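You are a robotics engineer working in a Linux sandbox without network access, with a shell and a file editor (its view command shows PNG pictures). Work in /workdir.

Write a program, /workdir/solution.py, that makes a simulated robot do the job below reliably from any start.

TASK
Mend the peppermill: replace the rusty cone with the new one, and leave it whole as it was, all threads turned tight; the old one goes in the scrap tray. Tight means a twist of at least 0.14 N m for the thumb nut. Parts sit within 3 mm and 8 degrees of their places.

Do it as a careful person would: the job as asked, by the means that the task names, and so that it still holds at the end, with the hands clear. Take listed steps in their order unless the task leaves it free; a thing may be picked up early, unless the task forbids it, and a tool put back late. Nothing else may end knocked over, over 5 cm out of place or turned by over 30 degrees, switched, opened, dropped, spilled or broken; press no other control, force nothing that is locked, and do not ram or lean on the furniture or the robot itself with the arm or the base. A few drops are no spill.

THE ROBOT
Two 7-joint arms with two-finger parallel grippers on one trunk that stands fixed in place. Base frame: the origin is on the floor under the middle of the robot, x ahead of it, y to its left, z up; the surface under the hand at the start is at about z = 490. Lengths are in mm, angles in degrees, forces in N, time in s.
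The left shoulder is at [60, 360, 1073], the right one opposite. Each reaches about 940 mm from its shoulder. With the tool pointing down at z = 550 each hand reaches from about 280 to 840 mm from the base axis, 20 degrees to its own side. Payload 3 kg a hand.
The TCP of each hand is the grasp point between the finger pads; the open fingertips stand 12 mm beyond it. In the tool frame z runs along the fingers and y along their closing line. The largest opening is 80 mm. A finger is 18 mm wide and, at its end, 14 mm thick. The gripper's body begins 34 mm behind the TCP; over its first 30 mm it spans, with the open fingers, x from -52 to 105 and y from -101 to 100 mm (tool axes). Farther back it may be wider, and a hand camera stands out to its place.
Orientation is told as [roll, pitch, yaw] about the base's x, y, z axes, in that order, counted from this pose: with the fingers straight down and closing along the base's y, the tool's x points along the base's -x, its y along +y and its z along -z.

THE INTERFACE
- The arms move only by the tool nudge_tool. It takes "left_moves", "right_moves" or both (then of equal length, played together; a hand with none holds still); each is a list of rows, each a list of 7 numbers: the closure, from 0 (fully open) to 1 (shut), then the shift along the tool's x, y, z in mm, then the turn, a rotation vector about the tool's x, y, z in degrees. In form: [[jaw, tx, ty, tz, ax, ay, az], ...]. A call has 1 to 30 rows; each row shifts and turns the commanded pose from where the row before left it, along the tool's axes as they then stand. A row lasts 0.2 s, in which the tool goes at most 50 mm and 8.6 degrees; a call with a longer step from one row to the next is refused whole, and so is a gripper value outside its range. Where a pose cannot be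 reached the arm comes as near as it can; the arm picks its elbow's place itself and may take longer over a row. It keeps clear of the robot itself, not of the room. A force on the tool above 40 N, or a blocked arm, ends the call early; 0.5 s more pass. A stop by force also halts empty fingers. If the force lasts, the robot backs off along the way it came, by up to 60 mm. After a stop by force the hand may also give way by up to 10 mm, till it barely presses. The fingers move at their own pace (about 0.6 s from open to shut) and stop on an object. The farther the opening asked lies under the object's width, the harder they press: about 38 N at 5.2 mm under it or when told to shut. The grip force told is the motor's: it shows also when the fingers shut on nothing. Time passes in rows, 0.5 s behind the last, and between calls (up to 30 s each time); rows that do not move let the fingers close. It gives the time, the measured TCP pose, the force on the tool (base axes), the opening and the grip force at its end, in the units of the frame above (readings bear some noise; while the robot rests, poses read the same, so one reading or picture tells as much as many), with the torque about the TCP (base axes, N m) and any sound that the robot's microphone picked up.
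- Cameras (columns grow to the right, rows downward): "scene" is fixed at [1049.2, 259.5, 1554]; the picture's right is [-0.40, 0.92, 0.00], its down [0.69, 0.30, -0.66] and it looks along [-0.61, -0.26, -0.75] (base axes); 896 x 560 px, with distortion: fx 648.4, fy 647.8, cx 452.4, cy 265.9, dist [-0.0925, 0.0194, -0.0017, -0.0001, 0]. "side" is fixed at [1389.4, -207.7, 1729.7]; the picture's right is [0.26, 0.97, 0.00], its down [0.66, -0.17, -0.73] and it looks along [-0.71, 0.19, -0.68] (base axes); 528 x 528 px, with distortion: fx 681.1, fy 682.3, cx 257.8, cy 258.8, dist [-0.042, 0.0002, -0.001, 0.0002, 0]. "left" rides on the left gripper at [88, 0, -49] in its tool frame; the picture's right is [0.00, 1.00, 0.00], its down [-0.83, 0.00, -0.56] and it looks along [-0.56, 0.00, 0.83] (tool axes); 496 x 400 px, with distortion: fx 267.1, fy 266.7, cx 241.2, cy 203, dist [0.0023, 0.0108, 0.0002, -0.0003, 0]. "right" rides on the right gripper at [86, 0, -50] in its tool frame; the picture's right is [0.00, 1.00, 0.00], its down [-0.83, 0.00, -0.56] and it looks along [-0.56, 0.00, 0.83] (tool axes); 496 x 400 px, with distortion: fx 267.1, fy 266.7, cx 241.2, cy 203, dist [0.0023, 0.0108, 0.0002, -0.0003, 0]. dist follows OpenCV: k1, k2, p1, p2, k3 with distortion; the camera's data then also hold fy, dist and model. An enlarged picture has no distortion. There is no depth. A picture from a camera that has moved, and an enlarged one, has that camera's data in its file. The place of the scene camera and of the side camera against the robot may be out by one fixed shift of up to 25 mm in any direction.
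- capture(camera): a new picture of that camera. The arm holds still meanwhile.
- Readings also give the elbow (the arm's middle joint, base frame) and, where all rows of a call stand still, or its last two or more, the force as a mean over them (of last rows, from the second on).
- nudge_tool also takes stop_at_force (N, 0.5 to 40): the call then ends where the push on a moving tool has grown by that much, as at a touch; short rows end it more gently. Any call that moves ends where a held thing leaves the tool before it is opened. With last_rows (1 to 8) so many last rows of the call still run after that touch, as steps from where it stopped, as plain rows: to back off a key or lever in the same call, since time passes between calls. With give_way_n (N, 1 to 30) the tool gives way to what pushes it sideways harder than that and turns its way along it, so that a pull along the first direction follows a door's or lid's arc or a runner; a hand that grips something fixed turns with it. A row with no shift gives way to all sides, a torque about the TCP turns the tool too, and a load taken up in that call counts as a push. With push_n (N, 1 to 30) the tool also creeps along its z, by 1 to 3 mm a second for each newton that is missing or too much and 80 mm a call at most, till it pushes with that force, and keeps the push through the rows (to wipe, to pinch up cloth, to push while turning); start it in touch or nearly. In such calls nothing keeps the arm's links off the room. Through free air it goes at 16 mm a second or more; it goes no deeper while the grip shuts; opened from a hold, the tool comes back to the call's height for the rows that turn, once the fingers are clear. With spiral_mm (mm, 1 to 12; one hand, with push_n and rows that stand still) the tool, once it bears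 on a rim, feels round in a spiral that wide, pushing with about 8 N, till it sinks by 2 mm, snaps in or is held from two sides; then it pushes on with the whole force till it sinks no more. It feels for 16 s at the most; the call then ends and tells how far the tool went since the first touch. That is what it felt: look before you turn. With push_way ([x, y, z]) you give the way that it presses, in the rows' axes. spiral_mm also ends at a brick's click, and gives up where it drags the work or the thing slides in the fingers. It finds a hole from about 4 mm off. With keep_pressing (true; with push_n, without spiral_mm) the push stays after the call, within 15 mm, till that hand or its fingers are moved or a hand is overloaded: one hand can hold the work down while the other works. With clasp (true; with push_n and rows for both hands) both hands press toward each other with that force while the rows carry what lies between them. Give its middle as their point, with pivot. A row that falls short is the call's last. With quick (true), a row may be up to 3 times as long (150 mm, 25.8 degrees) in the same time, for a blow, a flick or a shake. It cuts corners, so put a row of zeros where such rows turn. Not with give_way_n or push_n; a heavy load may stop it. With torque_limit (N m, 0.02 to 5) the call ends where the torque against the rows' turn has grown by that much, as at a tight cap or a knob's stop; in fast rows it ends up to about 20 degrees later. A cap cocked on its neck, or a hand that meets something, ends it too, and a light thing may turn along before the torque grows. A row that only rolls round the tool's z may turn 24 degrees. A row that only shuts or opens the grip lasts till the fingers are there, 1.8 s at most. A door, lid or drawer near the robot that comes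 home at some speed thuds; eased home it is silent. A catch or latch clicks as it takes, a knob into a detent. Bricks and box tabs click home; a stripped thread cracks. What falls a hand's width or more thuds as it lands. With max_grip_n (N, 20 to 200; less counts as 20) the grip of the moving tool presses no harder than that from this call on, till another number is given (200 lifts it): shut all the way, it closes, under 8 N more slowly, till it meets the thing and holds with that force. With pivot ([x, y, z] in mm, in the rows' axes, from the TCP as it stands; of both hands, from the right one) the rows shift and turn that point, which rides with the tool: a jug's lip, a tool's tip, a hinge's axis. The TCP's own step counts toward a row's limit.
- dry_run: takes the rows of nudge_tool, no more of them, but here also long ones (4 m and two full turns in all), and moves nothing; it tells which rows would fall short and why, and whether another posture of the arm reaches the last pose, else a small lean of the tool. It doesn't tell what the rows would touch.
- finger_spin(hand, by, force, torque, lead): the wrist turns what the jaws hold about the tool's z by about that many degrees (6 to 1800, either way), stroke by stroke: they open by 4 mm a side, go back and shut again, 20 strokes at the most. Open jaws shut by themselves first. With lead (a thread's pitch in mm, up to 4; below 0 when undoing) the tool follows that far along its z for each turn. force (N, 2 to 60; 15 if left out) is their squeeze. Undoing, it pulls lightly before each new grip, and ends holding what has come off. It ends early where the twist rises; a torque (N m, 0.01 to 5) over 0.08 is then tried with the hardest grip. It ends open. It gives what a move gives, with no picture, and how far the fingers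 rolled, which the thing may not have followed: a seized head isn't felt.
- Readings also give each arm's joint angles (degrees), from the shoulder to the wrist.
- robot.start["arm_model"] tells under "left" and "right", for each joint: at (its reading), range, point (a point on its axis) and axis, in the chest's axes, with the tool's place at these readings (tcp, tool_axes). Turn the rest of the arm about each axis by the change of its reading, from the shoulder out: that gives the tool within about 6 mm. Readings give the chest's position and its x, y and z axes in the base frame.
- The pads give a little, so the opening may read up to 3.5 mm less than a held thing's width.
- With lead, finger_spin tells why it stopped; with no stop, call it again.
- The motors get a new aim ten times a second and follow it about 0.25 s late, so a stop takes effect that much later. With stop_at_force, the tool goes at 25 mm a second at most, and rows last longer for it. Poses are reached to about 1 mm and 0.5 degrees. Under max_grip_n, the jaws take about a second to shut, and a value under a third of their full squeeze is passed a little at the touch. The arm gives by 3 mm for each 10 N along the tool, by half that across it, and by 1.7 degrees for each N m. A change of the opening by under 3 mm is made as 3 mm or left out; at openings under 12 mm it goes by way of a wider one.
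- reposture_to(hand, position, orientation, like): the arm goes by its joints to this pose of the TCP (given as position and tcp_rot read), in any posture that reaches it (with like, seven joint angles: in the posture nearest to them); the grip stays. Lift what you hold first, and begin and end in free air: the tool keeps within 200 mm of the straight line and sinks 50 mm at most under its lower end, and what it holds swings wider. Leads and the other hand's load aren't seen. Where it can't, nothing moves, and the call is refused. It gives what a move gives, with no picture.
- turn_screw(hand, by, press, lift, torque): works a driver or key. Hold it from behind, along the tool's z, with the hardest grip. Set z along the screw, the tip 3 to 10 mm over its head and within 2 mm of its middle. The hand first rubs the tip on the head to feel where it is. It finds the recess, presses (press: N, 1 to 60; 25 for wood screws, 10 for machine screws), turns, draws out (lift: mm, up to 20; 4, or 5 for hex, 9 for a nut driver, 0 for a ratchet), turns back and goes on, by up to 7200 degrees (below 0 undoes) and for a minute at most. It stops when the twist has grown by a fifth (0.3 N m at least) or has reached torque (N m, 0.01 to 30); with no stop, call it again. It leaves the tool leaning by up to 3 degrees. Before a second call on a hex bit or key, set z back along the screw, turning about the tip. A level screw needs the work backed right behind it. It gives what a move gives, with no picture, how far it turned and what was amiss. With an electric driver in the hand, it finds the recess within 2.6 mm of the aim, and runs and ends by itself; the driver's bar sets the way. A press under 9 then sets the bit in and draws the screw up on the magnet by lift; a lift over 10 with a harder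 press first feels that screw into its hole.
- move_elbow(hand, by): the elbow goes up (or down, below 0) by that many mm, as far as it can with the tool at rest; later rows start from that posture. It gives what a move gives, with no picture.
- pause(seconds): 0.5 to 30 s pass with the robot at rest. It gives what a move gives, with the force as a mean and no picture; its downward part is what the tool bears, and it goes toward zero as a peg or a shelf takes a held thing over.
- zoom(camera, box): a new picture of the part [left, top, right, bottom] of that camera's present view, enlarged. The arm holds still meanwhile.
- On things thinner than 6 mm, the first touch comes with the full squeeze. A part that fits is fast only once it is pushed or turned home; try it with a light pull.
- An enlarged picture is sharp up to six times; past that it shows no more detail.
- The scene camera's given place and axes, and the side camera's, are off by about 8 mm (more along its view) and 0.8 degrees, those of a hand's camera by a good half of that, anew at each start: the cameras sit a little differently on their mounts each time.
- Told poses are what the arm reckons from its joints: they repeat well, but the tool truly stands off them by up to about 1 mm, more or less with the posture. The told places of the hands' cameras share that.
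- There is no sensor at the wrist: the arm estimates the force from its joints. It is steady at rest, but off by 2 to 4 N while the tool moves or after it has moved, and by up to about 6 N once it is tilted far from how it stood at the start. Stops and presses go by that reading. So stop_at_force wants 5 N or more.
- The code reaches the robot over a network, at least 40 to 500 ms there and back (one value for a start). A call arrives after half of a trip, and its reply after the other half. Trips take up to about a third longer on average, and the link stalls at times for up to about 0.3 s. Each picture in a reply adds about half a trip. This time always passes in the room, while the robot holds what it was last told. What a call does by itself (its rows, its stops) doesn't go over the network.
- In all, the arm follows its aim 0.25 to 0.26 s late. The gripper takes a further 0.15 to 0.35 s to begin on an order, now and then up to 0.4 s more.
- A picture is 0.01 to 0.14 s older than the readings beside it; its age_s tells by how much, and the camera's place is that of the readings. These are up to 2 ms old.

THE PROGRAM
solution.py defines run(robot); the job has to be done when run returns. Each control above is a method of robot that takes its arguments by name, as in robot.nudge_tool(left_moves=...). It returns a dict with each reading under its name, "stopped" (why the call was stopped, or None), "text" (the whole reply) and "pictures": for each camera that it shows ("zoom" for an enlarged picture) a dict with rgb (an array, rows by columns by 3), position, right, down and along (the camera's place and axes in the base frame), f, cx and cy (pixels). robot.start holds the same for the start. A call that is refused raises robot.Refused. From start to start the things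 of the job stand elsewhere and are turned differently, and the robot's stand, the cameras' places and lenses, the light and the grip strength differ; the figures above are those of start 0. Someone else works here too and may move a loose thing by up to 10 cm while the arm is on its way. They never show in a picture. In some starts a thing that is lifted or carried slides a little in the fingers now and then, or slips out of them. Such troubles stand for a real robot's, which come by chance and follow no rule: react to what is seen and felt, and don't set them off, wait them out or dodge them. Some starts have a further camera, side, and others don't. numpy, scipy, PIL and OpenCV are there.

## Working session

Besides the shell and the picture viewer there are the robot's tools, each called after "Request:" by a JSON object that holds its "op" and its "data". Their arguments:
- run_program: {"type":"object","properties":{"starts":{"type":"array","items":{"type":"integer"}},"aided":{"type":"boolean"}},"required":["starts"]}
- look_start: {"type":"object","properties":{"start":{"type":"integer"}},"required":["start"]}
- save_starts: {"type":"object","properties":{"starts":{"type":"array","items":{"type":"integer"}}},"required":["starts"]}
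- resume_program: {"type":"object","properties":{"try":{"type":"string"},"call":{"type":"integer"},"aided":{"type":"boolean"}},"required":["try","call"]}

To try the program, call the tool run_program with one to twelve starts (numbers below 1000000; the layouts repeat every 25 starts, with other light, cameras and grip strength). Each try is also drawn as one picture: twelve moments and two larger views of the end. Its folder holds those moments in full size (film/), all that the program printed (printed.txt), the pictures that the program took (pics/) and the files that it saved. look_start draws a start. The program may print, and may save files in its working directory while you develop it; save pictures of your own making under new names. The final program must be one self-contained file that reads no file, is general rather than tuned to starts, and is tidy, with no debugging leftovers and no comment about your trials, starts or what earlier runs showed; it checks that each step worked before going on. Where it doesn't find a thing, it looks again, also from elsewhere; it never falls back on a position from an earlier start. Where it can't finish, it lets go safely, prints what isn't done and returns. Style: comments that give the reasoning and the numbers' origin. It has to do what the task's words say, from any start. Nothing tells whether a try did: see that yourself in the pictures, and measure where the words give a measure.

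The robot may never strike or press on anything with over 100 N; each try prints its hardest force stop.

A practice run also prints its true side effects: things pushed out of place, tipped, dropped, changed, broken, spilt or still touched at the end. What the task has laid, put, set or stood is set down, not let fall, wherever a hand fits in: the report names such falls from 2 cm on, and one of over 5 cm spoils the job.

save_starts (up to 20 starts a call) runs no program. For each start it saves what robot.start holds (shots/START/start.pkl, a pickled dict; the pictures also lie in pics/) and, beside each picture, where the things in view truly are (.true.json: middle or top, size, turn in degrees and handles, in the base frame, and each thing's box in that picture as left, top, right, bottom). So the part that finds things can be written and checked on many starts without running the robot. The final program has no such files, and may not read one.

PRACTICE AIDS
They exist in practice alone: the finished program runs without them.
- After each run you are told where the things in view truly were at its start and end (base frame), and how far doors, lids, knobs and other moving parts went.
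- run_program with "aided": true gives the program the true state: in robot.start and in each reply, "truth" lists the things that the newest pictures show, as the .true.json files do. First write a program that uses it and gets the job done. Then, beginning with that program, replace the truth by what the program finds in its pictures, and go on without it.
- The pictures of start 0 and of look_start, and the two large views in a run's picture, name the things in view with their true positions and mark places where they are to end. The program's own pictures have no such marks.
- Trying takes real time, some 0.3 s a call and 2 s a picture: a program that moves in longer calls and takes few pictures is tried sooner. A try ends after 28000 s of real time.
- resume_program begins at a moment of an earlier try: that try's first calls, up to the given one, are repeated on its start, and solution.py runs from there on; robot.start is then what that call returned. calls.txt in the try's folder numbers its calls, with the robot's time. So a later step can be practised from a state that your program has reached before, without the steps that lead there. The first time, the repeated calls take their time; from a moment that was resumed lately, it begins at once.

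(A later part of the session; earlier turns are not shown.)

View /tmp/m1.png

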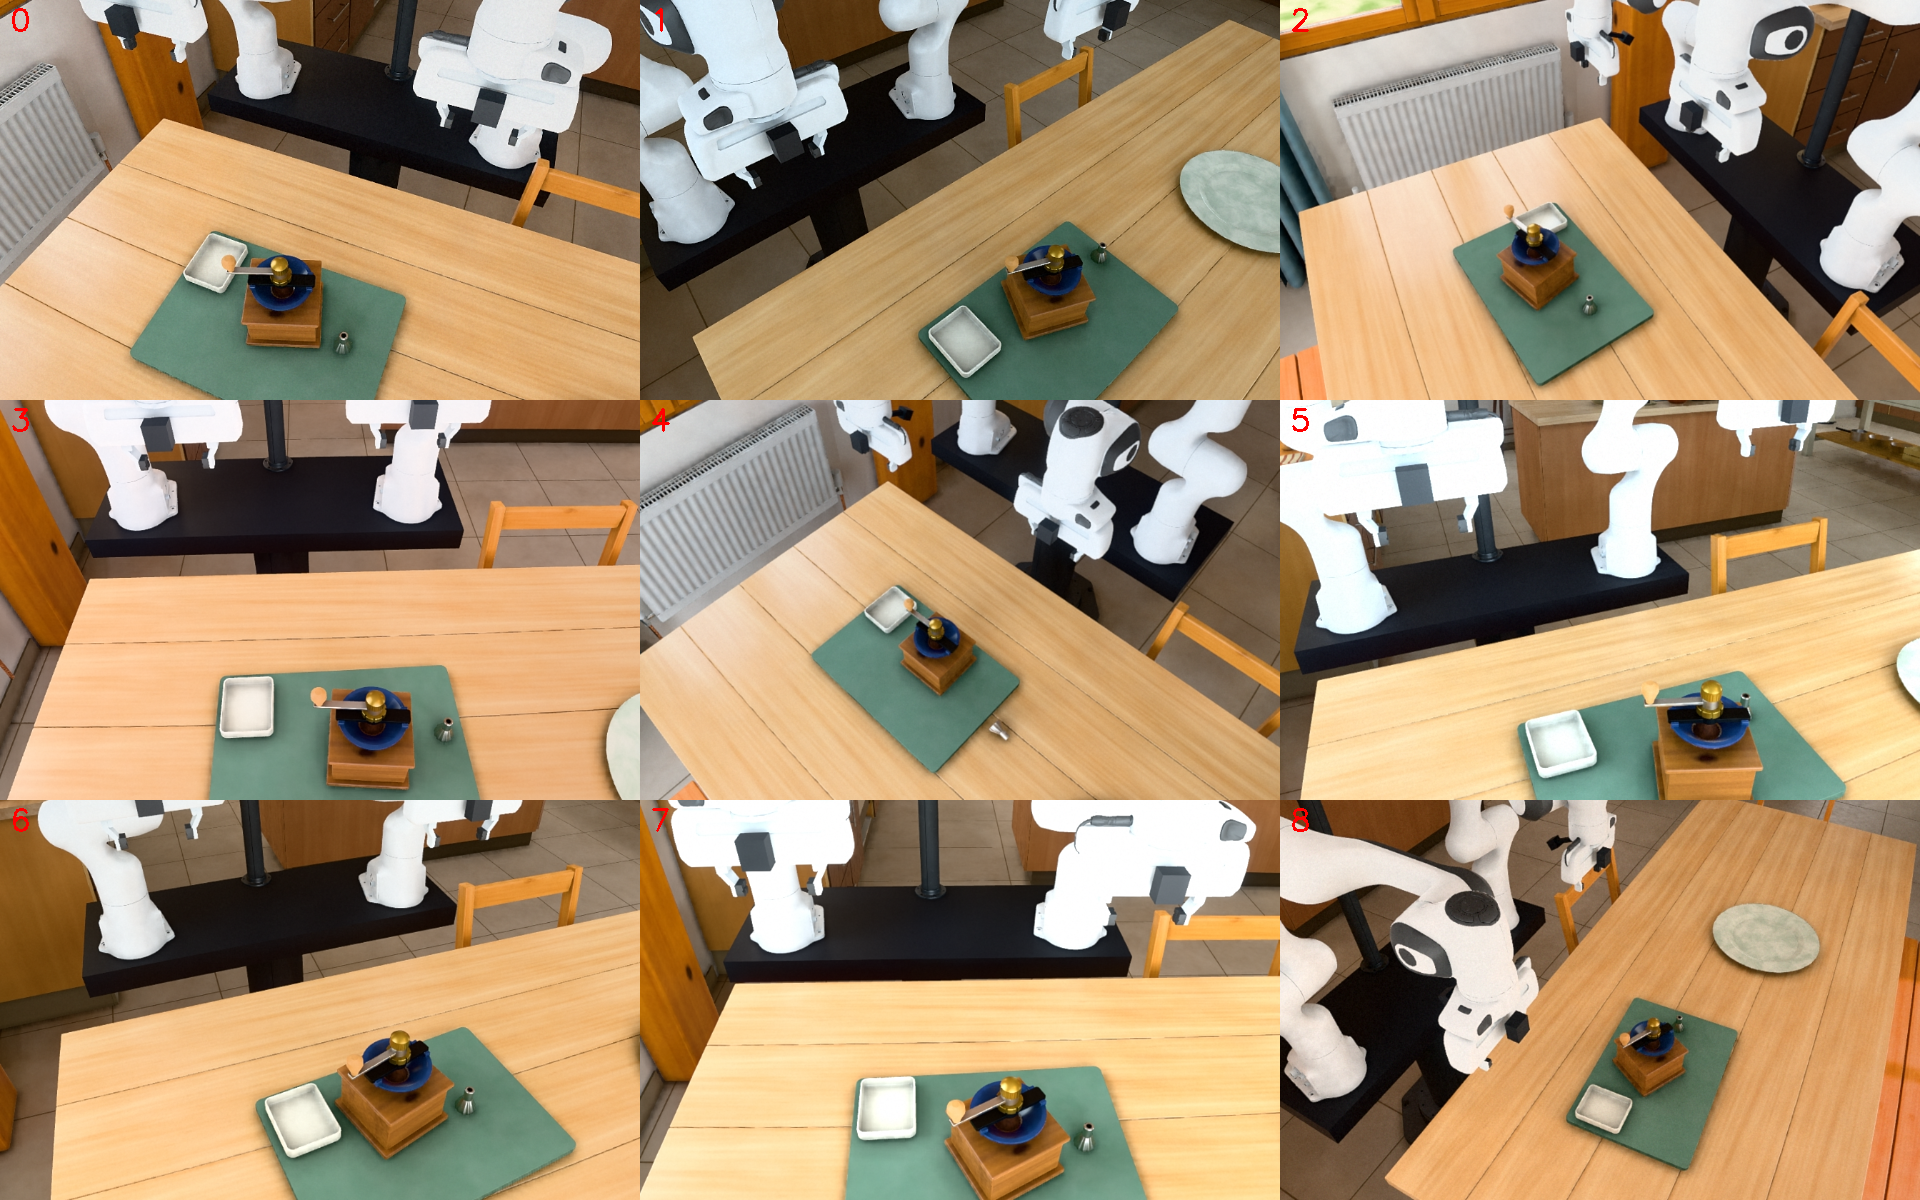

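View /tmp/m2.png

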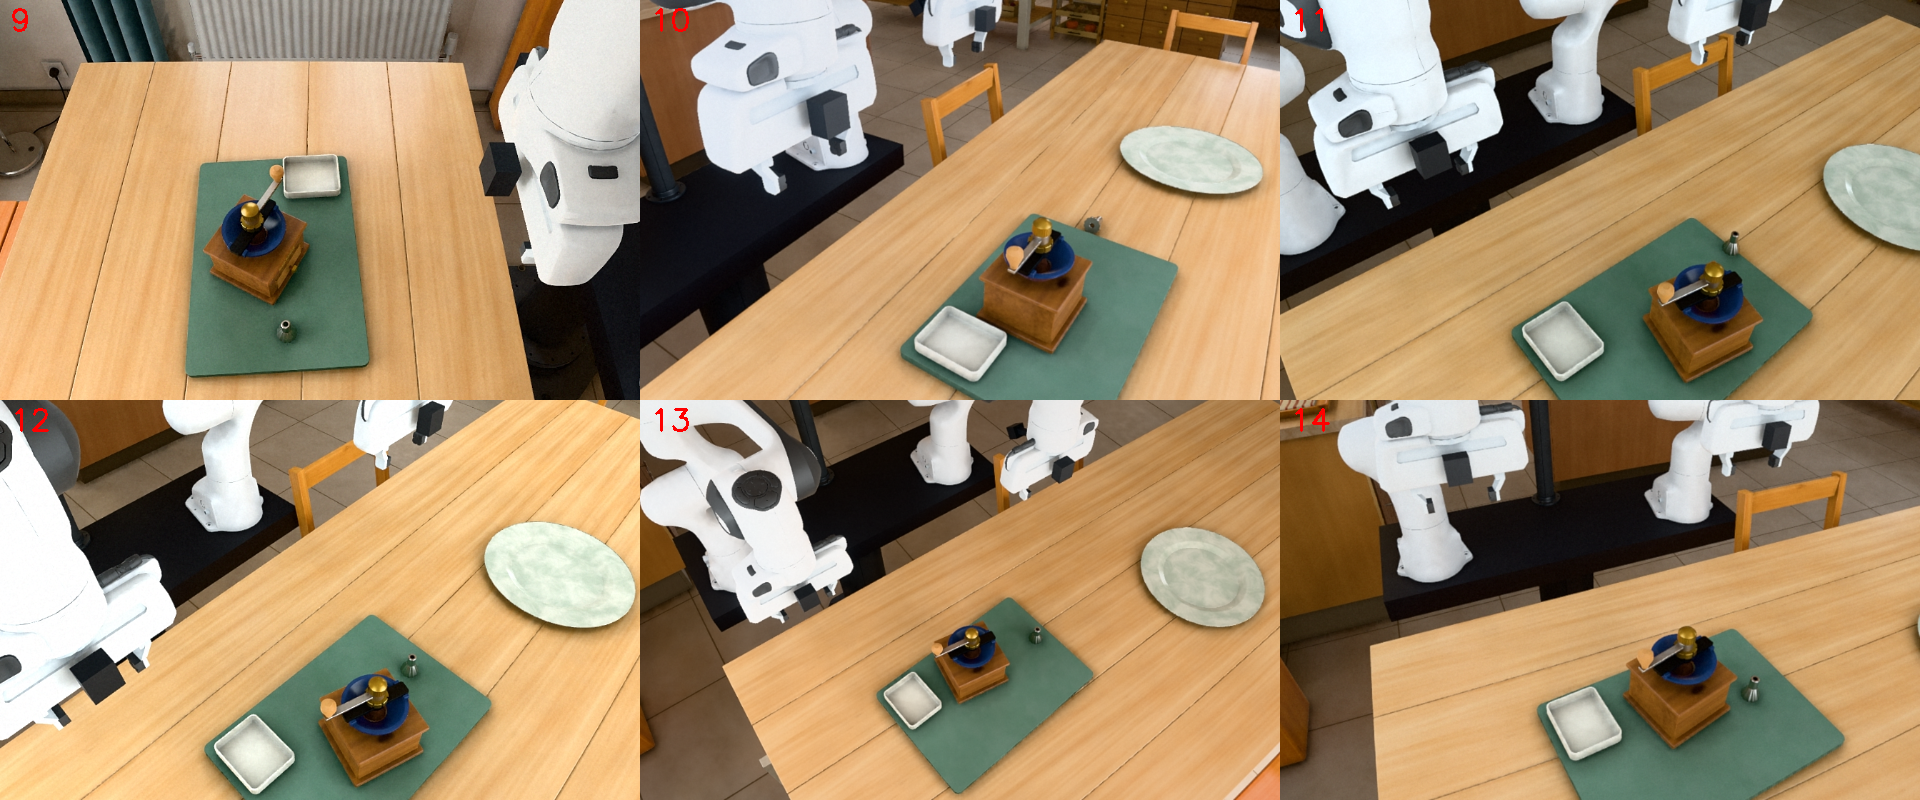

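Request:
{"op": "save_starts", "data": {"starts": [15,16,17,18,19,20,21,22,23,24,25,29,35,54,60]}}

```text
shots/15: start.pkl, pics/000_scene.true.json, pics/000_right.true.json, pics/000_left.true.json, pics/000_side.true.json
shots/16: start.pkl, pics/000_scene.true.json, pics/000_right.true.json, pics/000_left.true.json, pics/000_side.true.json
shots/17: start.pkl, pics/000_scene.true.json, pics/000_right.true.json, pics/000_left.true.json, pics/000_side.true.json
shots/18: start.pkl, pics/000_scene.true.json, pics/000_right.true.json, pics/000_left.true.json, pics/000_side.true.json
shots/19: start.pkl, pics/000_scene.true.json, pics/000_right.true.json, pics/000_left.true.json, pics/000_side.true.json
shots/20: start.pkl, pics/000_scene.true.json, pics/000_right.true.json, pics/000_left.true.json, pics/000_side.true.json
shots/21: start.pkl, pics/000_scene.true.json, pics/000_right.true.json, pics/000_left.true.json, pics/000_side.true.json
shots/22: start.pkl, pics/000_scene.true.json, pics/000_right.true.json, pics/000_left.true.json, pics/000_side.true.json
shots/23: start.pkl, pics/000_scene.true.json, pics/000_right.true.json, pics/000_left.true.json, pics/000_side.true.json
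shots/24: start.pkl, pics/000_scene.true.json, pics/000_right.true.json, pics/000_left.true.json, pics/000_side.true.json
shots/25: start.pkl, pics/000_scene.true.json, pics/000_right.true.json, pics/000_left.true.json, pics/000_side.true.json
shots/29: start.pkl, pics/000_scene.true.json, pics/000_right.true.json, pics/000_left.true.json, pics/000_side.true.json
shots/35: start.pkl, pics/000_scene.true.json, pics/000_right.true.json, pics/000_left.true.json, pics/000_side.true.json
shots/54: start.pkl, pics/000_scene.true.json, pics/000_right.true.json, pics/000_left.true.json, pics/000_side.true.json
shots/60: start.pkl, pics/000_scene.true.json, pics/000_right.true.json, pics/000_left.true.json, pics/000_side.true.json
```

```bash
cd /workdir; cat > /tmp/ls.py <<'E'
import pickle,json,sys,os
for s in sorted(map(int,os.listdir('shots'))):
    d=pickle.load(open(f'shots/{s}/start.pkl','rb'))
    T={}
    for c in d['pictures']:
        t=json.load(open(f'shots/{s}/pics/000_{c}.true.json'))
        for o in t['things']:
            if 'centre' in o or o['name'] not in T: T[o['name']]=o
    print(s, len(d['pictures']), ' | '.join(f"{k}: {T[k].get('centre',T[k].get('top'))} {T[k]['yaw']} t{T[k].get('tilt')}" for k in T if k not in ('mill bridge','setting wheel','rusty cone','peppermill','mill crank')))
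E
python3 /tmp/ls.py; grep -h -o '"name": "green work board[^}]*' shots/*/pics/*.true.json | head -3
```

```text
0 4 new cone: [739.0, 168.0, 806.0] -175.0 t0 | thumb nut: [722.0, 48.0, 951.0] -69.0 t0 | scrap tray: [683.0, -125.0, 795.0] -89.0 t0
1 4 new cone: [765.0, 272.0, 806.0] -56.0 t0 | thumb nut: [763.0, 102.0, 951.0] -114.0 t0 | scrap tray: [729.0, -72.0, 788.0] -90.0 tNone
2 4 new cone: [707.0, 185.0, 806.0] -11.0 t0 | thumb nut: [771.0, 54.0, 951.0] -72.0 t0 | scrap tray: [701.0, -99.0, 795.0] -83.0 t0
3 4 new cone: [743.0, 315.0, 806.0] 7.0 t0 | thumb nut: [767.0, 181.0, 951.0] -95.0 t0 | scrap tray: [685.0, -24.0, 795.0] -89.0 t0
4 4 new cone: [829.0, 389.0, 782.0] -2.0 t104 | thumb nut: [796.0, 164.0, 951.0] -89.0 t0 | scrap tray: [775.0, -28.0, 795.0] -90.0 t0
5 4 new cone: [724.0, 280.0, 806.0] -92.0 t0 | thumb nut: [810.0, 149.0, 951.0] -110.0 t0 | scrap tray: [677.0, -27.0, 795.0] -92.0 t0
6 4 new cone: [799.0, 134.0, 806.0] -72.0 t0 | thumb nut: [766.0, 14.0, 951.0] -74.0 t0 | scrap tray: [742.0, -129.0, 788.0] -84.0 tNone
7 4 new cone: [708.0, 250.0, 806.0] -168.0 t0 | thumb nut: [729.0, 121.0, 951.0] -63.0 t0 | scrap tray: [638.0, -58.0, 795.0] -88.0 t0 | green work board: [707.0, 103.0, 777.0] -88.0 t0
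8 4 new cone: [789.0, 163.0, 806.0] -138.0 t0 | thumb nut: [771.0, 11.0, 951.0] -118.0 t0 | scrap tray: [731.0, -153.0, 795.0] -87.0 t0
9 4 new cone: [733.0, 256.0, 806.0] 140.0 t0 | thumb nut: [785.0, 120.0, 951.0] -118.0 t0 | scrap tray: [696.0, -58.0, 795.0] -86.0 t0
10 4 new cone: [741.0, 366.0, 782.0] 141.0 t104 | thumb nut: [736.0, 78.0, 951.0] -92.0 t0 | scrap tray: [678.0, -46.0, 795.0] -92.0 t0
11 4 new cone: [668.0, 279.0, 806.0] 152.0 t0 | thumb nut: [754.0, 94.0, 951.0] -102.0 t0 | scrap tray: [633.0, -89.0, 795.0] -90.0 t0
12 4 new cone: [708.0, 248.0, 806.0] 1.0 t0 | thumb nut: [741.0, 91.0, 951.0] -109.0 t0 | scrap tray: [623.0, -66.0, 795.0] -93.0 t0
13 4 new cone: [729.0, 149.0, 806.0] -131.0 t0 | thumb nut: [704.0, -32.0, 951.0] -99.0 t0 | scrap tray: [692.0, -188.0, 795.0] -86.0 t0
14 4 new cone: [727.0, 105.0, 806.0] -108.0 t0 | thumb nut: [693.0, -25.0, 951.0] -76.0 t0 | scrap tray: [676.0, -188.0, 795.0] -85.0 t0
15 4 new cone: [775.0, 235.0, 806.0] 145.0 t0 | thumb nut: [767.0, 18.0, 951.0] -96.0 t0 | scrap tray: [730.0, -113.0, 795.0] -91.0 t0
16 4 new cone: [701.0, 288.0, 806.0] -97.0 t0 | thumb nut: [656.0, 100.0, 951.0] -69.0 t0 | scrap tray: [625.0, -78.0, 795.0] -90.0 t0
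17 4 new cone: [694.0, 280.0, 806.0] 80.0 t0 | thumb nut: [682.0, 96.0, 951.0] -93.0 t0 | scrap tray: [625.0, -55.0, 795.0] -88.0 t0
18 4 new cone: [723.0, 258.0, 806.0] 45.0 t0 | thumb nut: [743.0, 90.0, 951.0] -111.0 t0 | scrap tray: [681.0, -86.0, 795.0] -91.0 t0
19 4 new cone: [719.0, 216.0, 806.0] -85.0 t0 | thumb nut: [720.0, 43.0, 951.0] -79.0 t0 | scrap tray: [700.0, -122.0, 795.0] -80.0 t0 | green work board: [747.0, 47.0, 777.0] -80.0 t0
20 4 new cone: [737.0, 152.0, 806.0] 88.0 t0 | thumb nut: [712.0, 14.0, 951.0] -93.0 t0 | scrap tray: [675.0, -178.0, 795.0] -90.0 t0
21 4 new cone: [724.0, 183.0, 806.0] -92.0 t0 | thumb nut: [721.0, 38.0, 951.0] -78.0 t0 | scrap tray: [678.0, -123.0, 795.0] -92.0 t0
22 4 new cone: [770.0, 343.0, 806.0] -66.0 t0 | thumb nut: [775.0, 149.0, 951.0] -83.0 t0 | scrap tray: [725.0, -28.0, 788.0] -90.0 tNone
23 4 new cone: [771.0, 257.0, 806.0] 117.0 t0 | thumb nut: [796.0, 74.0, 951.0] -132.0 t0 | scrap tray: [728.0, -101.0, 795.0] -92.0 t0
24 4 new cone: [760.0, 144.0, 806.0] -74.0 t0 | thumb nut: [688.0, 16.0, 951.0] -101.0 t0 | scrap tray: [677.0, -154.0, 795.0] -75.0 t0
25 4 new cone: [739.0, 168.0, 806.0] -175.0 t0 | thumb nut: [722.0, 48.0, 951.0] -69.0 t0 | scrap tray: [683.0, -125.0, 795.0] -89.0 t0 | green work board: [754.0, 35.0, 777.0] -89.0 t0
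29 4 new cone: [829.0, 389.0, 782.0] -2.0 t104 | thumb nut: [796.0, 164.0, 951.0] -89.0 t0 | scrap tray: [775.0, -28.0, 795.0] -90.0 t0
35 4 new cone: [741.0, 366.0, 782.0] 141.0 t104 | thumb nut: [736.0, 78.0, 951.0] -92.0 t0 | scrap tray: [678.0, -46.0, 795.0] -92.0 t0 | green work board: [759.0, 109.0, 777.0] -92.0 t0
54 4 new cone: [829.0, 389.0, 782.0] -2.0 t104 | thumb nut: [796.0, 164.0, 951.0] -89.0 t0 | scrap tray: [775.0, -28.0, 788.0] -90.0 tNone
60 4 new cone: [741.0, 366.0, 782.0] 141.0 t104 | thumb nut: [736.0, 78.0, 951.0] -92.0 t0 | scrap tray: [678.0, -46.0, 795.0] -92.0 t0 | green work board: [759.0, 109.0, 777.0] -92.0 t0
"name": "green work board", "centre": [747.0, 47.0, 777.0], "size": [430.0, 300.0, 14.0], "yaw": -80.0, "tilt": 0, "foot_top_z": [770.0, 784.0], "box": [-8, 81, 267, 255]
"name": "green work board", "centre": [747.0, 47.0, 777.0], "size": [430.0, 300.0, 14.0], "yaw": -80.0, "tilt": 0, "foot_top_z": [770.0, 784.0], "box": [237, 59, 502, 258]
"name": "green work board", "centre": [747.0, 47.0, 777.0], "size": [430.0, 300.0, 14.0], "yaw": -80.0, "tilt": 0, "foot_top_z": [770.0, 784.0], "box": [151, 258, 543, 552]
```

```bash
mkdir -p /workdir/dev && cd /workdir && cat > dev/base.py <<'E'
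import math, pickle, time
import cv2
import numpy as np
from scipy.spatial.transform import Rotation as Rot

DOWN = np.diag([-1.0, 1.0, -1.0])
def rot_of(rpy):
    return Rot.from_euler('xyz', rpy, degrees=True).as_matrix() @ DOWN
def rpy_of(R):
    return Rot.from_matrix(R @ DOWN).as_euler('xyz', degrees=True)
def down(yaw, pitch=0.0):
    return rot_of([0, pitch, yaw])

class Hand:
    def __init__(s, robot, side):
        s.robot, s.side = robot, side
        s.take(robot.start)
        s.jaw = 1 - min(80, s.opening) / 80
    def take(s, r):
        s.r = r
        s.p = np.array(r[s.side + '_position'], float)
        s.R = rot_of(r[s.side + '_tcp_rot'])
        s.opening = r[s.side + '_opening']
        s.force = np.array(r[s.side + '_wrist_force'], float)
        s.torque = np.array(r[s.side + '_wrist_torque'], float)
        return r
    def rows(s, p, R, step=45.0, turn=8.0, p0=None, R0=None):
        p0 = s.p if p0 is None else p0
        R0 = s.R if R0 is None else R0
        d = np.asarray(p, float) - p0
        rv = Rot.from_matrix(R0.T @ R).as_rotvec(degrees=True)
        n = max(1, math.ceil(np.linalg.norm(d) / step), math.ceil(np.linalg.norm(rv) / turn))
        out = []
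        for i in range(n):
            Ri = R0 @ Rot.from_rotvec(rv * i / n, degrees=True).as_matrix()
            out.append([s.jaw, *(Ri.T @ d / n), *(rv / n)])
        return [[float(v) for v in r] for r in out]
    def nudge(s, rows, **kw):
        return s.take(s.robot.nudge_tool(**{s.side + '_moves': rows}, **kw))
    def go(s, p, R=None, step=45.0, turn=8.0, **kw):
        R = s.R if R is None else R
        rows = s.rows(p, R, step, turn)
        for i in range(0, len(rows), 30):
            r = s.nudge(rows[i:i + 30], **kw)
            if r['stopped']: break
        return r
    def set_jaw(s, mm, **kw):
        s.jaw = float(np.clip(1 - mm / 80, 0, 1))
        return s.nudge([[s.jaw, 0, 0, 0, 0, 0, 0]], **kw)

def truth(r, name):
    for o in r.get('truth', []) if isinstance(r.get('truth'), list) else r['truth']['things']:
        if o['name'] == name and 'centre' in o: return o
def project(pic, P):
    d = np.atleast_2d(P) - pic['position']
    z = d @ pic['along']
    return np.stack([pic['cx'] + pic['f'] * (d @ pic['right']) / z, pic['cy'] + pic.get('fy', pic['f']) * (d @ pic['down']) / z], -1)
def zoom_on(robot, cam, pic, P, half):
    u, v = project(pic, P)[0]
    return robot.zoom(camera=cam, box=[int(u - half), int(v - half), int(u + half), int(v + half)])
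E
cat > dev/e1.py <<'E'
def run(robot):
    print(robot.start.get('truth'))
    L = Hand(robot, 'left')
    nut = np.array(truth(robot.start, 'thumb nut')['centre'])
    cone = np.array(truth(robot.start, 'new cone')['centre'])
    t=time.time()
    r = L.go(nut + [0, 0, 70], down(0))
    print(r['text'], r.keys(), list(r['pictures']), time.time()-t)
    r = robot.capture(camera='left'); print(r['text'], list(r['pictures']), time.time()-t)
    z = zoom_on(robot, 'left', r['pictures']['left'], nut - [0, 0, 25], 100)
    print(z['text'], {k: (v if k != 'rgb' else v.shape) for k, v in z['pictures']['zoom'].items()}, time.time()-t)
    # low view from the robot's side
    r = L.go(nut + [-60, 0, 40], down(0, -30))
    print(r['text'])
    r = robot.capture(camera='left')
    z = zoom_on(robot, 'left', r['pictures']['left'], nut - [0, 0, 25], 60)
    r = L.go(nut + [-60, 60, 100], down(0, 0))
    r = L.go(cone + [0, 40, 140], down(0, 0))
    r = L.go(cone + [0, 40, 60], down(0, 0))
    print(r['text'])
    r = robot.capture(camera='left')
    z = zoom_on(robot, 'left', r['pictures']['left'], cone, 50)
    r = L.go(cone + [0, 40, 240], down(0, 0))
    z = zoom_on(robot, 'scene', robot.start['pictures']['scene'], nut - [0, 0, 40], 70)
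    print(z['text'], {k: (v if k != 'rgb' else v.shape) for k, v in z['pictures']['zoom'].items()})
E
cat dev/base.py dev/e1.py > solution.py
```

```text
(no output)
```

Request:
{"op": "run_program", "data": {"starts": [0], "aided": true}}

```text
start 0: the program ran to its end; ended at 18 s after 13 calls; force stops 0; side effects: none; picture: runs/003_start0/film.png
truly, at the start (base frame, mm): peppermill middle [718.0, 46.0, 866.0], turned -69.0 degrees; new cone middle [739.0, 168.0, 806.0], turned -175.0 degrees; mill bridge middle [722.0, 48.0, 908.0], turned -69.0 degrees; setting wheel middle [722.0, 48.0, 921.0], turned -69.0 degrees; mill crank middle [736.0, 10.0, 946.0], turned -69.0 degrees; thumb nut middle [722.0, 48.0, 951.0], turned -69.0 degrees; rusty cone middle [722.0, 48.0, 894.0], turned -69.0 degrees; scrap tray top [683.0, -125.0, 788.0], turned -89.0 degrees; scrap tray middle [683.0, -125.0, 795.0], turned -89.0 degrees
truly, at the end (base frame, mm): peppermill middle [718.0, 46.0, 866.0], turned -69.0 degrees; new cone middle [739.0, 168.0, 806.0], turned -175.0 degrees; mill bridge middle [722.0, 48.0, 908.0], turned -69.0 degrees; setting wheel middle [722.0, 48.0, 921.0], turned -69.0 degrees; mill crank middle [736.0, 10.0, 946.0], turned -69.0 degrees; thumb nut middle [722.0, 48.0, 951.0], turned -69.0 degrees; rusty cone middle [722.0, 48.0, 894.0], turned -69.0 degrees; scrap tray top [683.0, -125.0, 788.0], turned -89.0 degrees; green work board middle [754.0, 35.0, 777.0], turned -89.0 degrees; scrap tray middle [683.0, -125.0, 795.0], turned -89.0 degrees
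eft_joint angles', 'left_elbow', 'right_position', 'right_tcp_rot', 'right_wrist_force', 'right_wrist_torque', 'right_opening', 'right_gripper_force', 'right_joint angles', 'right_elbow', "left joints allow a turn about the tool's z of", 'chest position', 'chest axes', 'truth', 'pictures']) [] 1.0389478206634521
taken ['left'] 1.8763096332550049
1.97 times; it has an f, cx and cy of its own {'position': array([ 633.8,   49.7, 1070.7]), 'right': array([7.0e-04, 1.0e+00, 1.3e-03]), 'down': array([ 0.8271, -0.0013,  0.562 ]), 'along': array([ 5.620e-01,  6.000e-04, -8.271e-01]), 'f': 526.0, 'cx': 254.1, 'cy': 224.7, 'age_s': 0.025, 'rgb': (394, 496, 3)} 2.4471399784088135
time_s: 6.8
left_position: [662.5, 47.0, 990.3]
left_tcp_rot: [0.2, -29.9, -0.1]
left_wrist_force: [0.2, -0.5, -2.6]
left_wrist_torque: [0.09, -0.15, -0.01]
left_opening: 80.1
left_gripper_force: 0.0
left_joint angles: [27.9, 18.6, -0.2, 114.3, -34.8, 24.2, 56.8]
left_elbow: [218.0, 276.9, 1346.0]
right_position: [587.3, -216.9, 1203.2]
right_tcp_rot: [0.1, 0.1, -0.1]
right_wrist_force: [-0.2, 1.1, -1.4]
right_wrist_torque: [-0.1, -0.03, 0.05]
right_opening: 80.1
right_gripper_force: 0.0
right_joint angles: [9.7, -2.9, 5.3, 102.5, 0.4, 80.5, 15.0]
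right_elbow: [124.0, -340.8, 1393.1]
left joints allow a turn about the tool's z of: [280.0, -120.0]
chest position: [-0.0, -0.0, 1073.1]
chest axes: [[1.0, 0.0, 0.0], [0.0, 1.0, 0.0], [0.0, 0.0, 1.0]]
time_s: 13.7
left_position: [739.6, 208.5, 865.7]
left_tcp_rot: [0.2, 0.0, 0.0]
left_wrist_force: [0.3, -1.0, -0.6]
left_wrist_torque: [0.2, 0.09, -0.16]
left_opening: 80.1
left_gripper_force: 0.1
left_joint angles: [8.6, 39.8, 4.8, 91.5, -4.4, 49.0, 15.2]
left_elbow: [321.0, 313.8, 1263.2]
right_position: [587.1, -216.8, 1203.3]
right_tcp_rot: [0.1, 0.1, -0.1]
right_wrist_force: [1.2, 1.3, 0.7]
right_wrist_torque: [-0.17, 0.08, -0.06]
right_opening: 80.1
right_gripper_force: 0.1
right_joint angles: [9.7, -2.9, 5.3, 102.5, 0.3, 80.5, 15.0]
right_elbow: [124.0, -340.8, 1393.1]
left joints allow a turn about the tool's z of: [250.0, -130.0]
chest position: [-0.2, -0.1, 1073.1]
chest axes: [[1.0, 0.0, 0.0002], [0.0, 1.0, 0.0001], [-0.0002, -0.0001, 1.0]]
3.95 times; it has an f, cx and cy of its own {'position': array([1049.2,  259.5, 1554. ]), 'right': array([-0.3992,  0.9169,  0.    ]), 'down': array([ 0.6888,  0.2999, -0.6601]), 'along': array([-0.6052, -0.2635, -0.7512]), 'f': 2561.6, 'cx': 673.5, 'cy': -194.5, 'age_s': 0.034, 'rgb': (563, 896, 3)}
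```

```bash
cd /workdir/runs/003_start0; ls -R . | head -50; head -c 3500 printed.txt; cat calls.txt | cut -c1-200
```

```text
.:
calls.txt
film
film.png
pics
printed.txt
solution.py

./film:
00_0s.png
01_0s.png
02_7s.png
03_7s.png
04_7s.png
05_12s.png
06_12s.png
07_18s.png
08_18s.png
09_18s.png
10_18s.png
11_18s.png

./pics:
000_left.json
000_left.png
000_right.json
000_right.png
000_scene.json
000_scene.png
000_side.json
000_side.png
002_left.json
002_left.png
003_zoom.json
003_zoom.png
006_left.json
006_left.png
007_zoom.json
007_zoom.png
012_left.json
012_left.png
013_zoom.json
013_zoom.png
016_zoom.json
016_zoom.png
[{'name': 'peppermill', 'centre': [718.0, 46.0, 866.0], 'size': [132.0, 141.0, 164.0], 'yaw': -69.0, 'tilt': 0, 'foot_top_z': [784.0, 948.0]}, {'name': 'new cone', 'centre': [739.0, 168.0, 806.0], 'size': [34.0, 32.0, 44.0], 'yaw': -175.0, 'tilt': 0, 'foot_top_z': [784.0, 828.0]}, {'name': 'mill bridge', 'centre': [722.0, 48.0, 908.0], 'size': [112.0, 28.0, 13.0], 'yaw': -69.0, 'tilt': 0, 'foot_top_z': [902.0, 915.0]}, {'name': 'setting wheel', 'centre': [722.0, 48.0, 921.0], 'size': [36.0, 34.0, 10.0], 'yaw': -69.0, 'tilt': 1, 'foot_top_z': [916.0, 926.0]}, {'name': 'mill crank', 'centre': [736.0, 10.0, 946.0], 'size': [104.0, 23.0, 41.0], 'yaw': -69.0, 'tilt': 2, 'foot_top_z': [924.0, 968.0]}, {'name': 'thumb nut', 'centre': [722.0, 48.0, 951.0], 'size': [27.0, 27.0, 22.0], 'yaw': -69.0, 'tilt': 0, 'foot_top_z': [940.0, 962.0]}, {'name': 'rusty cone', 'centre': [722.0, 48.0, 894.0], 'size': [34.0, 32.0, 44.0], 'yaw': -69.0, 'tilt': 0, 'foot_top_z': [872.0, 916.0]}, {'name': 'scrap tray', 'top': [683.0, -125.0, 788.0], 'size': [84.0, 104.0], 'yaw': -89.0}, {'name': 'scrap tray', 'centre': [683.0, -125.0, 795.0], 'size': [90.0, 110.0, 22.0], 'yaw': -89.0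, 'tilt': 0, 'foot_top_z': [784.0, 806.0]}]
time_s: 3.1
left_position: [722.0, 49.6, 1021.5]
left_tcp_rot: [0.0, 0.0, 0.0]
left_wrist_force: [0.6, -1.0, -1.8]
left_wrist_torque: [0.16, 0.19, -0.23]
left_opening: 80.1
left_gripper_force: 0.0
left_joint angles: [17.5, 36.8, 10.9, 73.0, -6.9, 70.8, 28.5]
left_elbow: [298.1, 269.2, 1278.1]
right_position: [587.0, -216.5, 1203.2]
right_tcp_rot: [0.1, 0.1, 0.0]
right_wrist_force: [1.4, 1.0, -0.7]
right_wrist_torque: [-0.02, 0.22, -0.08]
right_opening: 80.1
right_gripper_force: 0.0
right_joint angles: [9.8, -3.0, 5.3, 102.5, 0.4, 80.5, 15.0]
right_elbow: [122.9, -341.1, 1392.8]
left joints allow a turn about the tool's z of: [250.0, -100.0]
chest position: [0.1, -0.0, 1073.1]
chest axes: [[1.0, 0.0, -0.0001], [0.0, 1.0, 0.0], [0.0001, 0.0, 1.0]] dict_keys(['stopped', 'text', 'time_s', 'left_position', 'left_tcp_rot', 'left_wrist_force', 'left_wrist_torque', 'left_opening', 'left_gripper_force', 'left_joint angles', 'left_elbow', 'right_position', 'right_tcp_rot', 'right_wrist_force', 'right_wrist_torque', 'right_opening', 'right_gripper_force', 'right_joint angles', 'right_elbow', "left joints allow a turn about the tool's z of", 'chest position', 'chest axes', 'truth', 'pictures']) [] 1.0389478206634521
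taken ['left'] 1.8763096332550049
1.97 times; it has an f, cx and cy of its own {'position': array([ 633.8,   49.7, 1070.7]), 'right': array([7.0e-04, 1.0e+00, 1.3e-03]), 'down': array([ 0.8271, -0.0013,  0.562 ]), 'along': array([ 5.620e-01,  6.000e-04, -8.271e-01]), 'f': 526.0, 'cx': 254.1, 'cy': 224.7, 'age_s': 0.025, 'rgb': (394, 496, 3)} 2.4471399784088135
time_s: 6.8
left_position: [662.5, 47.0, 990.3]
left_tcp_rot: [0.2, -29.9, -0.1]
left_wrist_force: [0.2, -0.5, -2.6]
left_wrist_torque: [0.09, -0.15, -0.01]
left_opening: 80.1
left_gripper_force: 0.0
left_joint angles: [27.9, 18.6, -0.2, 114.3, -34.8, 24.2, 56.8]
left_elbow: [218.0, 276.9, 1346.0]
right_position: [587.3, -216.9, 1203.2]
right_tcp_rot: [0.1, 0.1, -0.1]
right_wrist_force: [-0.2, 1.1, -1.4]
right_wrist_torque: [-0.1, -0.03, 0.05]
right_opening: 80.1
right_gripper_force: 0.0
right_joint angles: [9.7, -2.9, 5.3, 102.5, 0.4, 80.5, 15.0]
right_elbow: [124.0, -340.8, 1393.1]
left joints allow a turn about the tool's z of: [280.0, -120.0]
chest position: [-0.0, -0.0, 1073.1]
ches1 3.1 s nudge_tool
2 3.5 s capture
3 4.1 s zoom
4 6.8 s nudge_tool
5 7.2 s capture
6 7.8 s zoom
7 9.9 s nudge_tool
8 12.3 s nudge_tool
9 13.7 s nudge_tool
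10 14.1 s capture
11 14.7 s zoom
12 17.6 s nudge_tool
13 18.0 s zoom
```

View /workdir/runs/003_start0/pics/002_left.png

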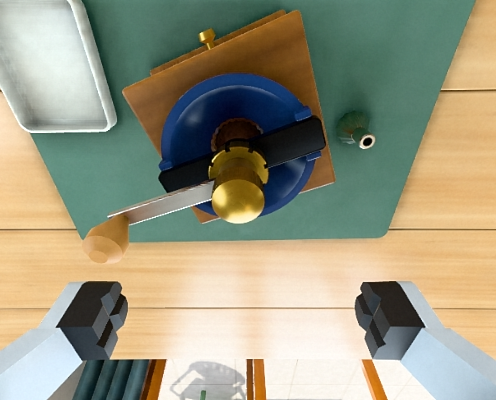

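View /workdir/runs/003_start0/pics/003_zoom.png

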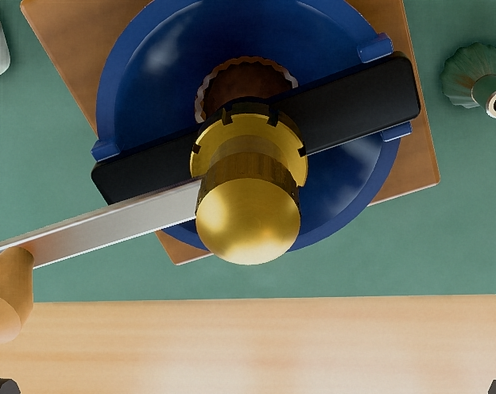

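View /workdir/runs/003_start0/pics/007_zoom.png

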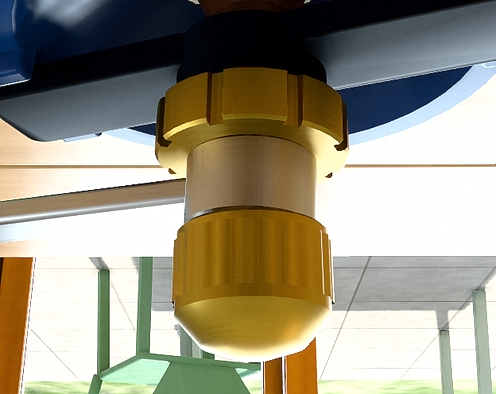

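View /workdir/runs/003_start0/pics/013_zoom.png

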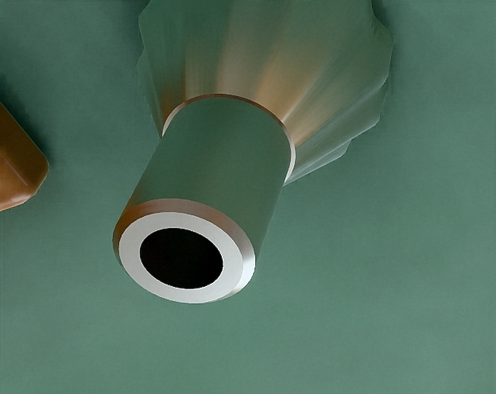

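View /workdir/runs/003_start0/pics/016_zoom.png

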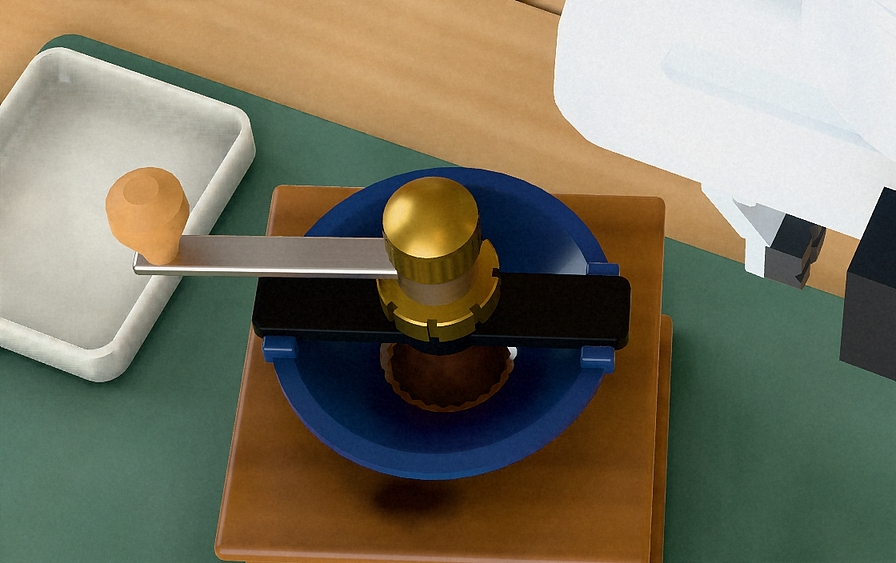

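```bash
cd /workdir && cat >> dev/base.py <<'E'
def brief(H, tag=''):
    r = H.r
    extra = [l for l in r['text'].split('\n') if not l.startswith(('left_', 'right_', 'chest', 'time_s', 'left joints', 'right joints'))]
    print(tag, 't', r['time_s'], 'p', H.p, 'rot', r[H.side + '_tcp_rot'], 'F', H.force, 'T', H.torque, 'open', H.opening, 'grip', r[H.side + '_gripper_force'], 'stopped', r['stopped'], extra)
def showtruth(r, names=None):
    for o in r.get('truth', []):
        if 'centre' in o and (names is None or o['name'] in names): print('    T', o['name'], o['centre'], o['yaw'], o['tilt'], o['foot_top_z'])
E
cat > dev/e2.py <<'E'
def run(robot):
    L = Hand(robot, 'left')
    nut = np.array(truth(robot.start, 'thumb nut')['centre'])
    L.jaw = 0.45
    for tgt in (nut + [0, 0, 70], nut + [10, 20, 50], nut + [0,0,30]):
        for i in range(4):
            L.go(tgt, down(0)); brief(L, f'go {tgt} {i}')
        L.take(robot.pause(seconds=1)); brief(L, 'pause')
    L.go(nut + [0, 0, 2], down(0), step=10); brief(L, 'down')
    L.go(nut + [0, 0, 2], down(0), step=10); brief(L, 'down')
    L.set_jaw(0); brief(L, 'shut')
    for i in range(6):
        r = L.take(robot.finger_spin(hand='left', by=-360, force=20, torque=1.0, lead=-1.5)); brief(L, 'spin')
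        r = robot.capture(camera='left'); showtruth(r, ['thumb nut', 'peppermill', 'mill crank', 'setting wheel'])
        if L.r['left_gripper_force'] > 5: break
    L.jaw = 1
    L.go(L.p + [0, 0, 40], step=10); brief(L, 'up')
    r = robot.capture(camera='left'); showtruth(r)
    zoom_on(robot, 'left', r['pictures']['left'], nut - [0, 0, 10], 50)
    zoom_on(robot, 'scene', robot.start['pictures']['scene'], nut - [0, 0, 10], 50)
E
cat dev/base.py dev/e2.py > solution.py
```

```text
(no output)
```

Request:
{"op": "run_program", "data": {"starts": [0], "aided": true}}

```text
start 0: the program ran to its end; ended at 241 s after 34 calls; force stops 0; side effects: mill nut is still touched; picture: runs/004_start0/film.png
truly, at the start (base frame, mm): peppermill middle [718.0, 46.0, 866.0], turned -69.0 degrees; new cone middle [739.0, 168.0, 806.0], turned -175.0 degrees; mill bridge middle [722.0, 48.0, 908.0], turned -69.0 degrees; setting wheel middle [722.0, 48.0, 921.0], turned -69.0 degrees; mill crank middle [736.0, 10.0, 946.0], turned -69.0 degrees; thumb nut middle [722.0, 48.0, 951.0], turned -69.0 degrees; rusty cone middle [722.0, 48.0, 894.0], turned -69.0 degrees; scrap tray top [683.0, -125.0, 788.0], turned -89.0 degrees; scrap tray middle [683.0, -125.0, 795.0], turned -89.0 degrees
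truly, at the end (base frame, mm): peppermill middle [716.0, 48.0, 866.0], turned -69.0 degrees; new cone middle [739.0, 168.0, 806.0], turned -175.0 degrees; mill bridge middle [720.0, 48.0, 908.0], turned -68.0 degrees; setting wheel middle [720.0, 49.0, 921.0], turned -66.0 degrees; mill crank middle [757.0, 33.0, 944.0], turned -24.0 degrees; thumb nut middle [722.0, 48.0, 986.0], turned -79.0 degrees; rusty cone middle [720.0, 49.0, 894.0], turned -68.0 degrees; scrap tray top [683.0, -125.0, 788.0], turned -89.0 degrees; green work board middle [754.0, 35.0, 777.0], turned -89.0 degrees; scrap tray middle [683.0, -125.0, 795.0], turned -89.0 degrees
0] -67.0 3 [915.0, 928.0]
    T mill crank [760.0, 33.0, 944.0] -21.0 4 [920.0, 968.0]
    T thumb nut [722.0, 48.0, 954.0] -81.0 0 [943.0, 965.0]
spin t 130.6 p [721.5  48.1 956.1] rot [0.2, 0.0, 0.8] F [-0.2  0.  -0.8] T [ 0.05  0.12 -0.06] open 41.3 grip 0.0 stopped None ['fingers rolled: -360.0', 'strokes: 3']
    T peppermill [718.0, 46.0, 866.0] -69.0 0 [784.0, 948.0]
    T setting wheel [722.0, 48.0, 921.0] -67.0 2 [915.0, 927.0]
    T mill crank [760.0, 33.0, 944.0] -22.0 4 [920.0, 968.0]
    T thumb nut [722.0, 48.0, 955.0] -81.0 0 [944.0, 966.0]
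spin t 165.7 p [721.9  48.  957.4] rot [0.3, 0.4, 0.7] F [0.1 0.5 0.4] T [ 0.03  0.13 -0.09] open 41.3 grip 0.1 stopped None ['fingers rolled: -360.0', 'strokes: 3']
    T peppermill [718.0, 47.0, 866.0] -69.0 0 [784.0, 948.0]
    T setting wheel [721.0, 48.0, 921.0] -67.0 2 [915.0, 927.0]
    T mill crank [759.0, 33.0, 944.0] -22.0 4 [920.0, 968.0]
    T thumb nut [722.0, 48.0, 956.0] -80.0 0 [945.0, 967.0]
spin t 200.8 p [721.6  47.9 958.4] rot [-0.1, 1.0, 1.1] F [-0.9  0.  -0.7] T [ 0.   -0.05 -0.09] open 41.3 grip 0.1 stopped None ['fingers rolled: -360.0', 'strokes: 3']
    T peppermill [718.0, 46.0, 866.0] -69.0 0 [784.0, 948.0]
    T setting wheel [722.0, 48.0, 921.0] -67.0 1 [916.0, 927.0]
    T mill crank [759.0, 32.0, 944.0] -23.0 4 [920.0, 968.0]
    T thumb nut [722.0, 48.0, 958.0] -79.0 0 [947.0, 969.0]
spin t 236.6 p [721.6  48.  959.4] rot [-0.7, 0.8, 1.4] F [ 1.  -0.1  0.1] T [ 0.18  0.22 -0.04] open 41.3 grip 0.1 stopped None ['fingers rolled: -360.0', 'strokes: 3']
    T peppermill [717.0, 46.0, 866.0] -69.0 0 [784.0, 948.0]
    T setting wheel [722.0, 47.0, 921.0] -67.0 0 [916.0, 926.0]
    T mill crank [759.0, 31.0, 944.0] -24.0 4 [920.0, 969.0]
    T thumb nut [722.0, 47.0, 959.0] -79.0 0 [948.0, 970.0]
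up t 239.0 p [ 722.2   48.1 1000. ] rot [-0.8, 0.7, 1.4] F [ 0.7 -0.5 -0.7] T [ 0.14  0.18 -0.04] open 25.5 grip 37.6 stopped None []
    T peppermill [716.0, 48.0, 866.0] -69.0 0 [784.0, 948.0]
    T new cone [739.0, 168.0, 806.0] -175.0 0 [784.0, 828.0]
    T mill bridge [720.0, 48.0, 908.0] -68.0 0 [902.0, 915.0]
    T setting wheel [720.0, 49.0, 921.0] -66.0 0 [916.0, 926.0]
    T mill crank [757.0, 33.0, 944.0] -24.0 4 [920.0, 969.0]
    T thumb nut [722.0, 48.0, 986.0] -79.0 0 [975.0, 997.0]
    T rusty cone [720.0, 49.0, 894.0] -68.0 0 [872.0, 916.0]
    T green work board [754.0, 35.0, 777.0] -89.0 0 [770.0, 784.0]
    T scrap tray [683.0, -125.0, 795.0] -89.0 0 [784.0, 806.0]
```

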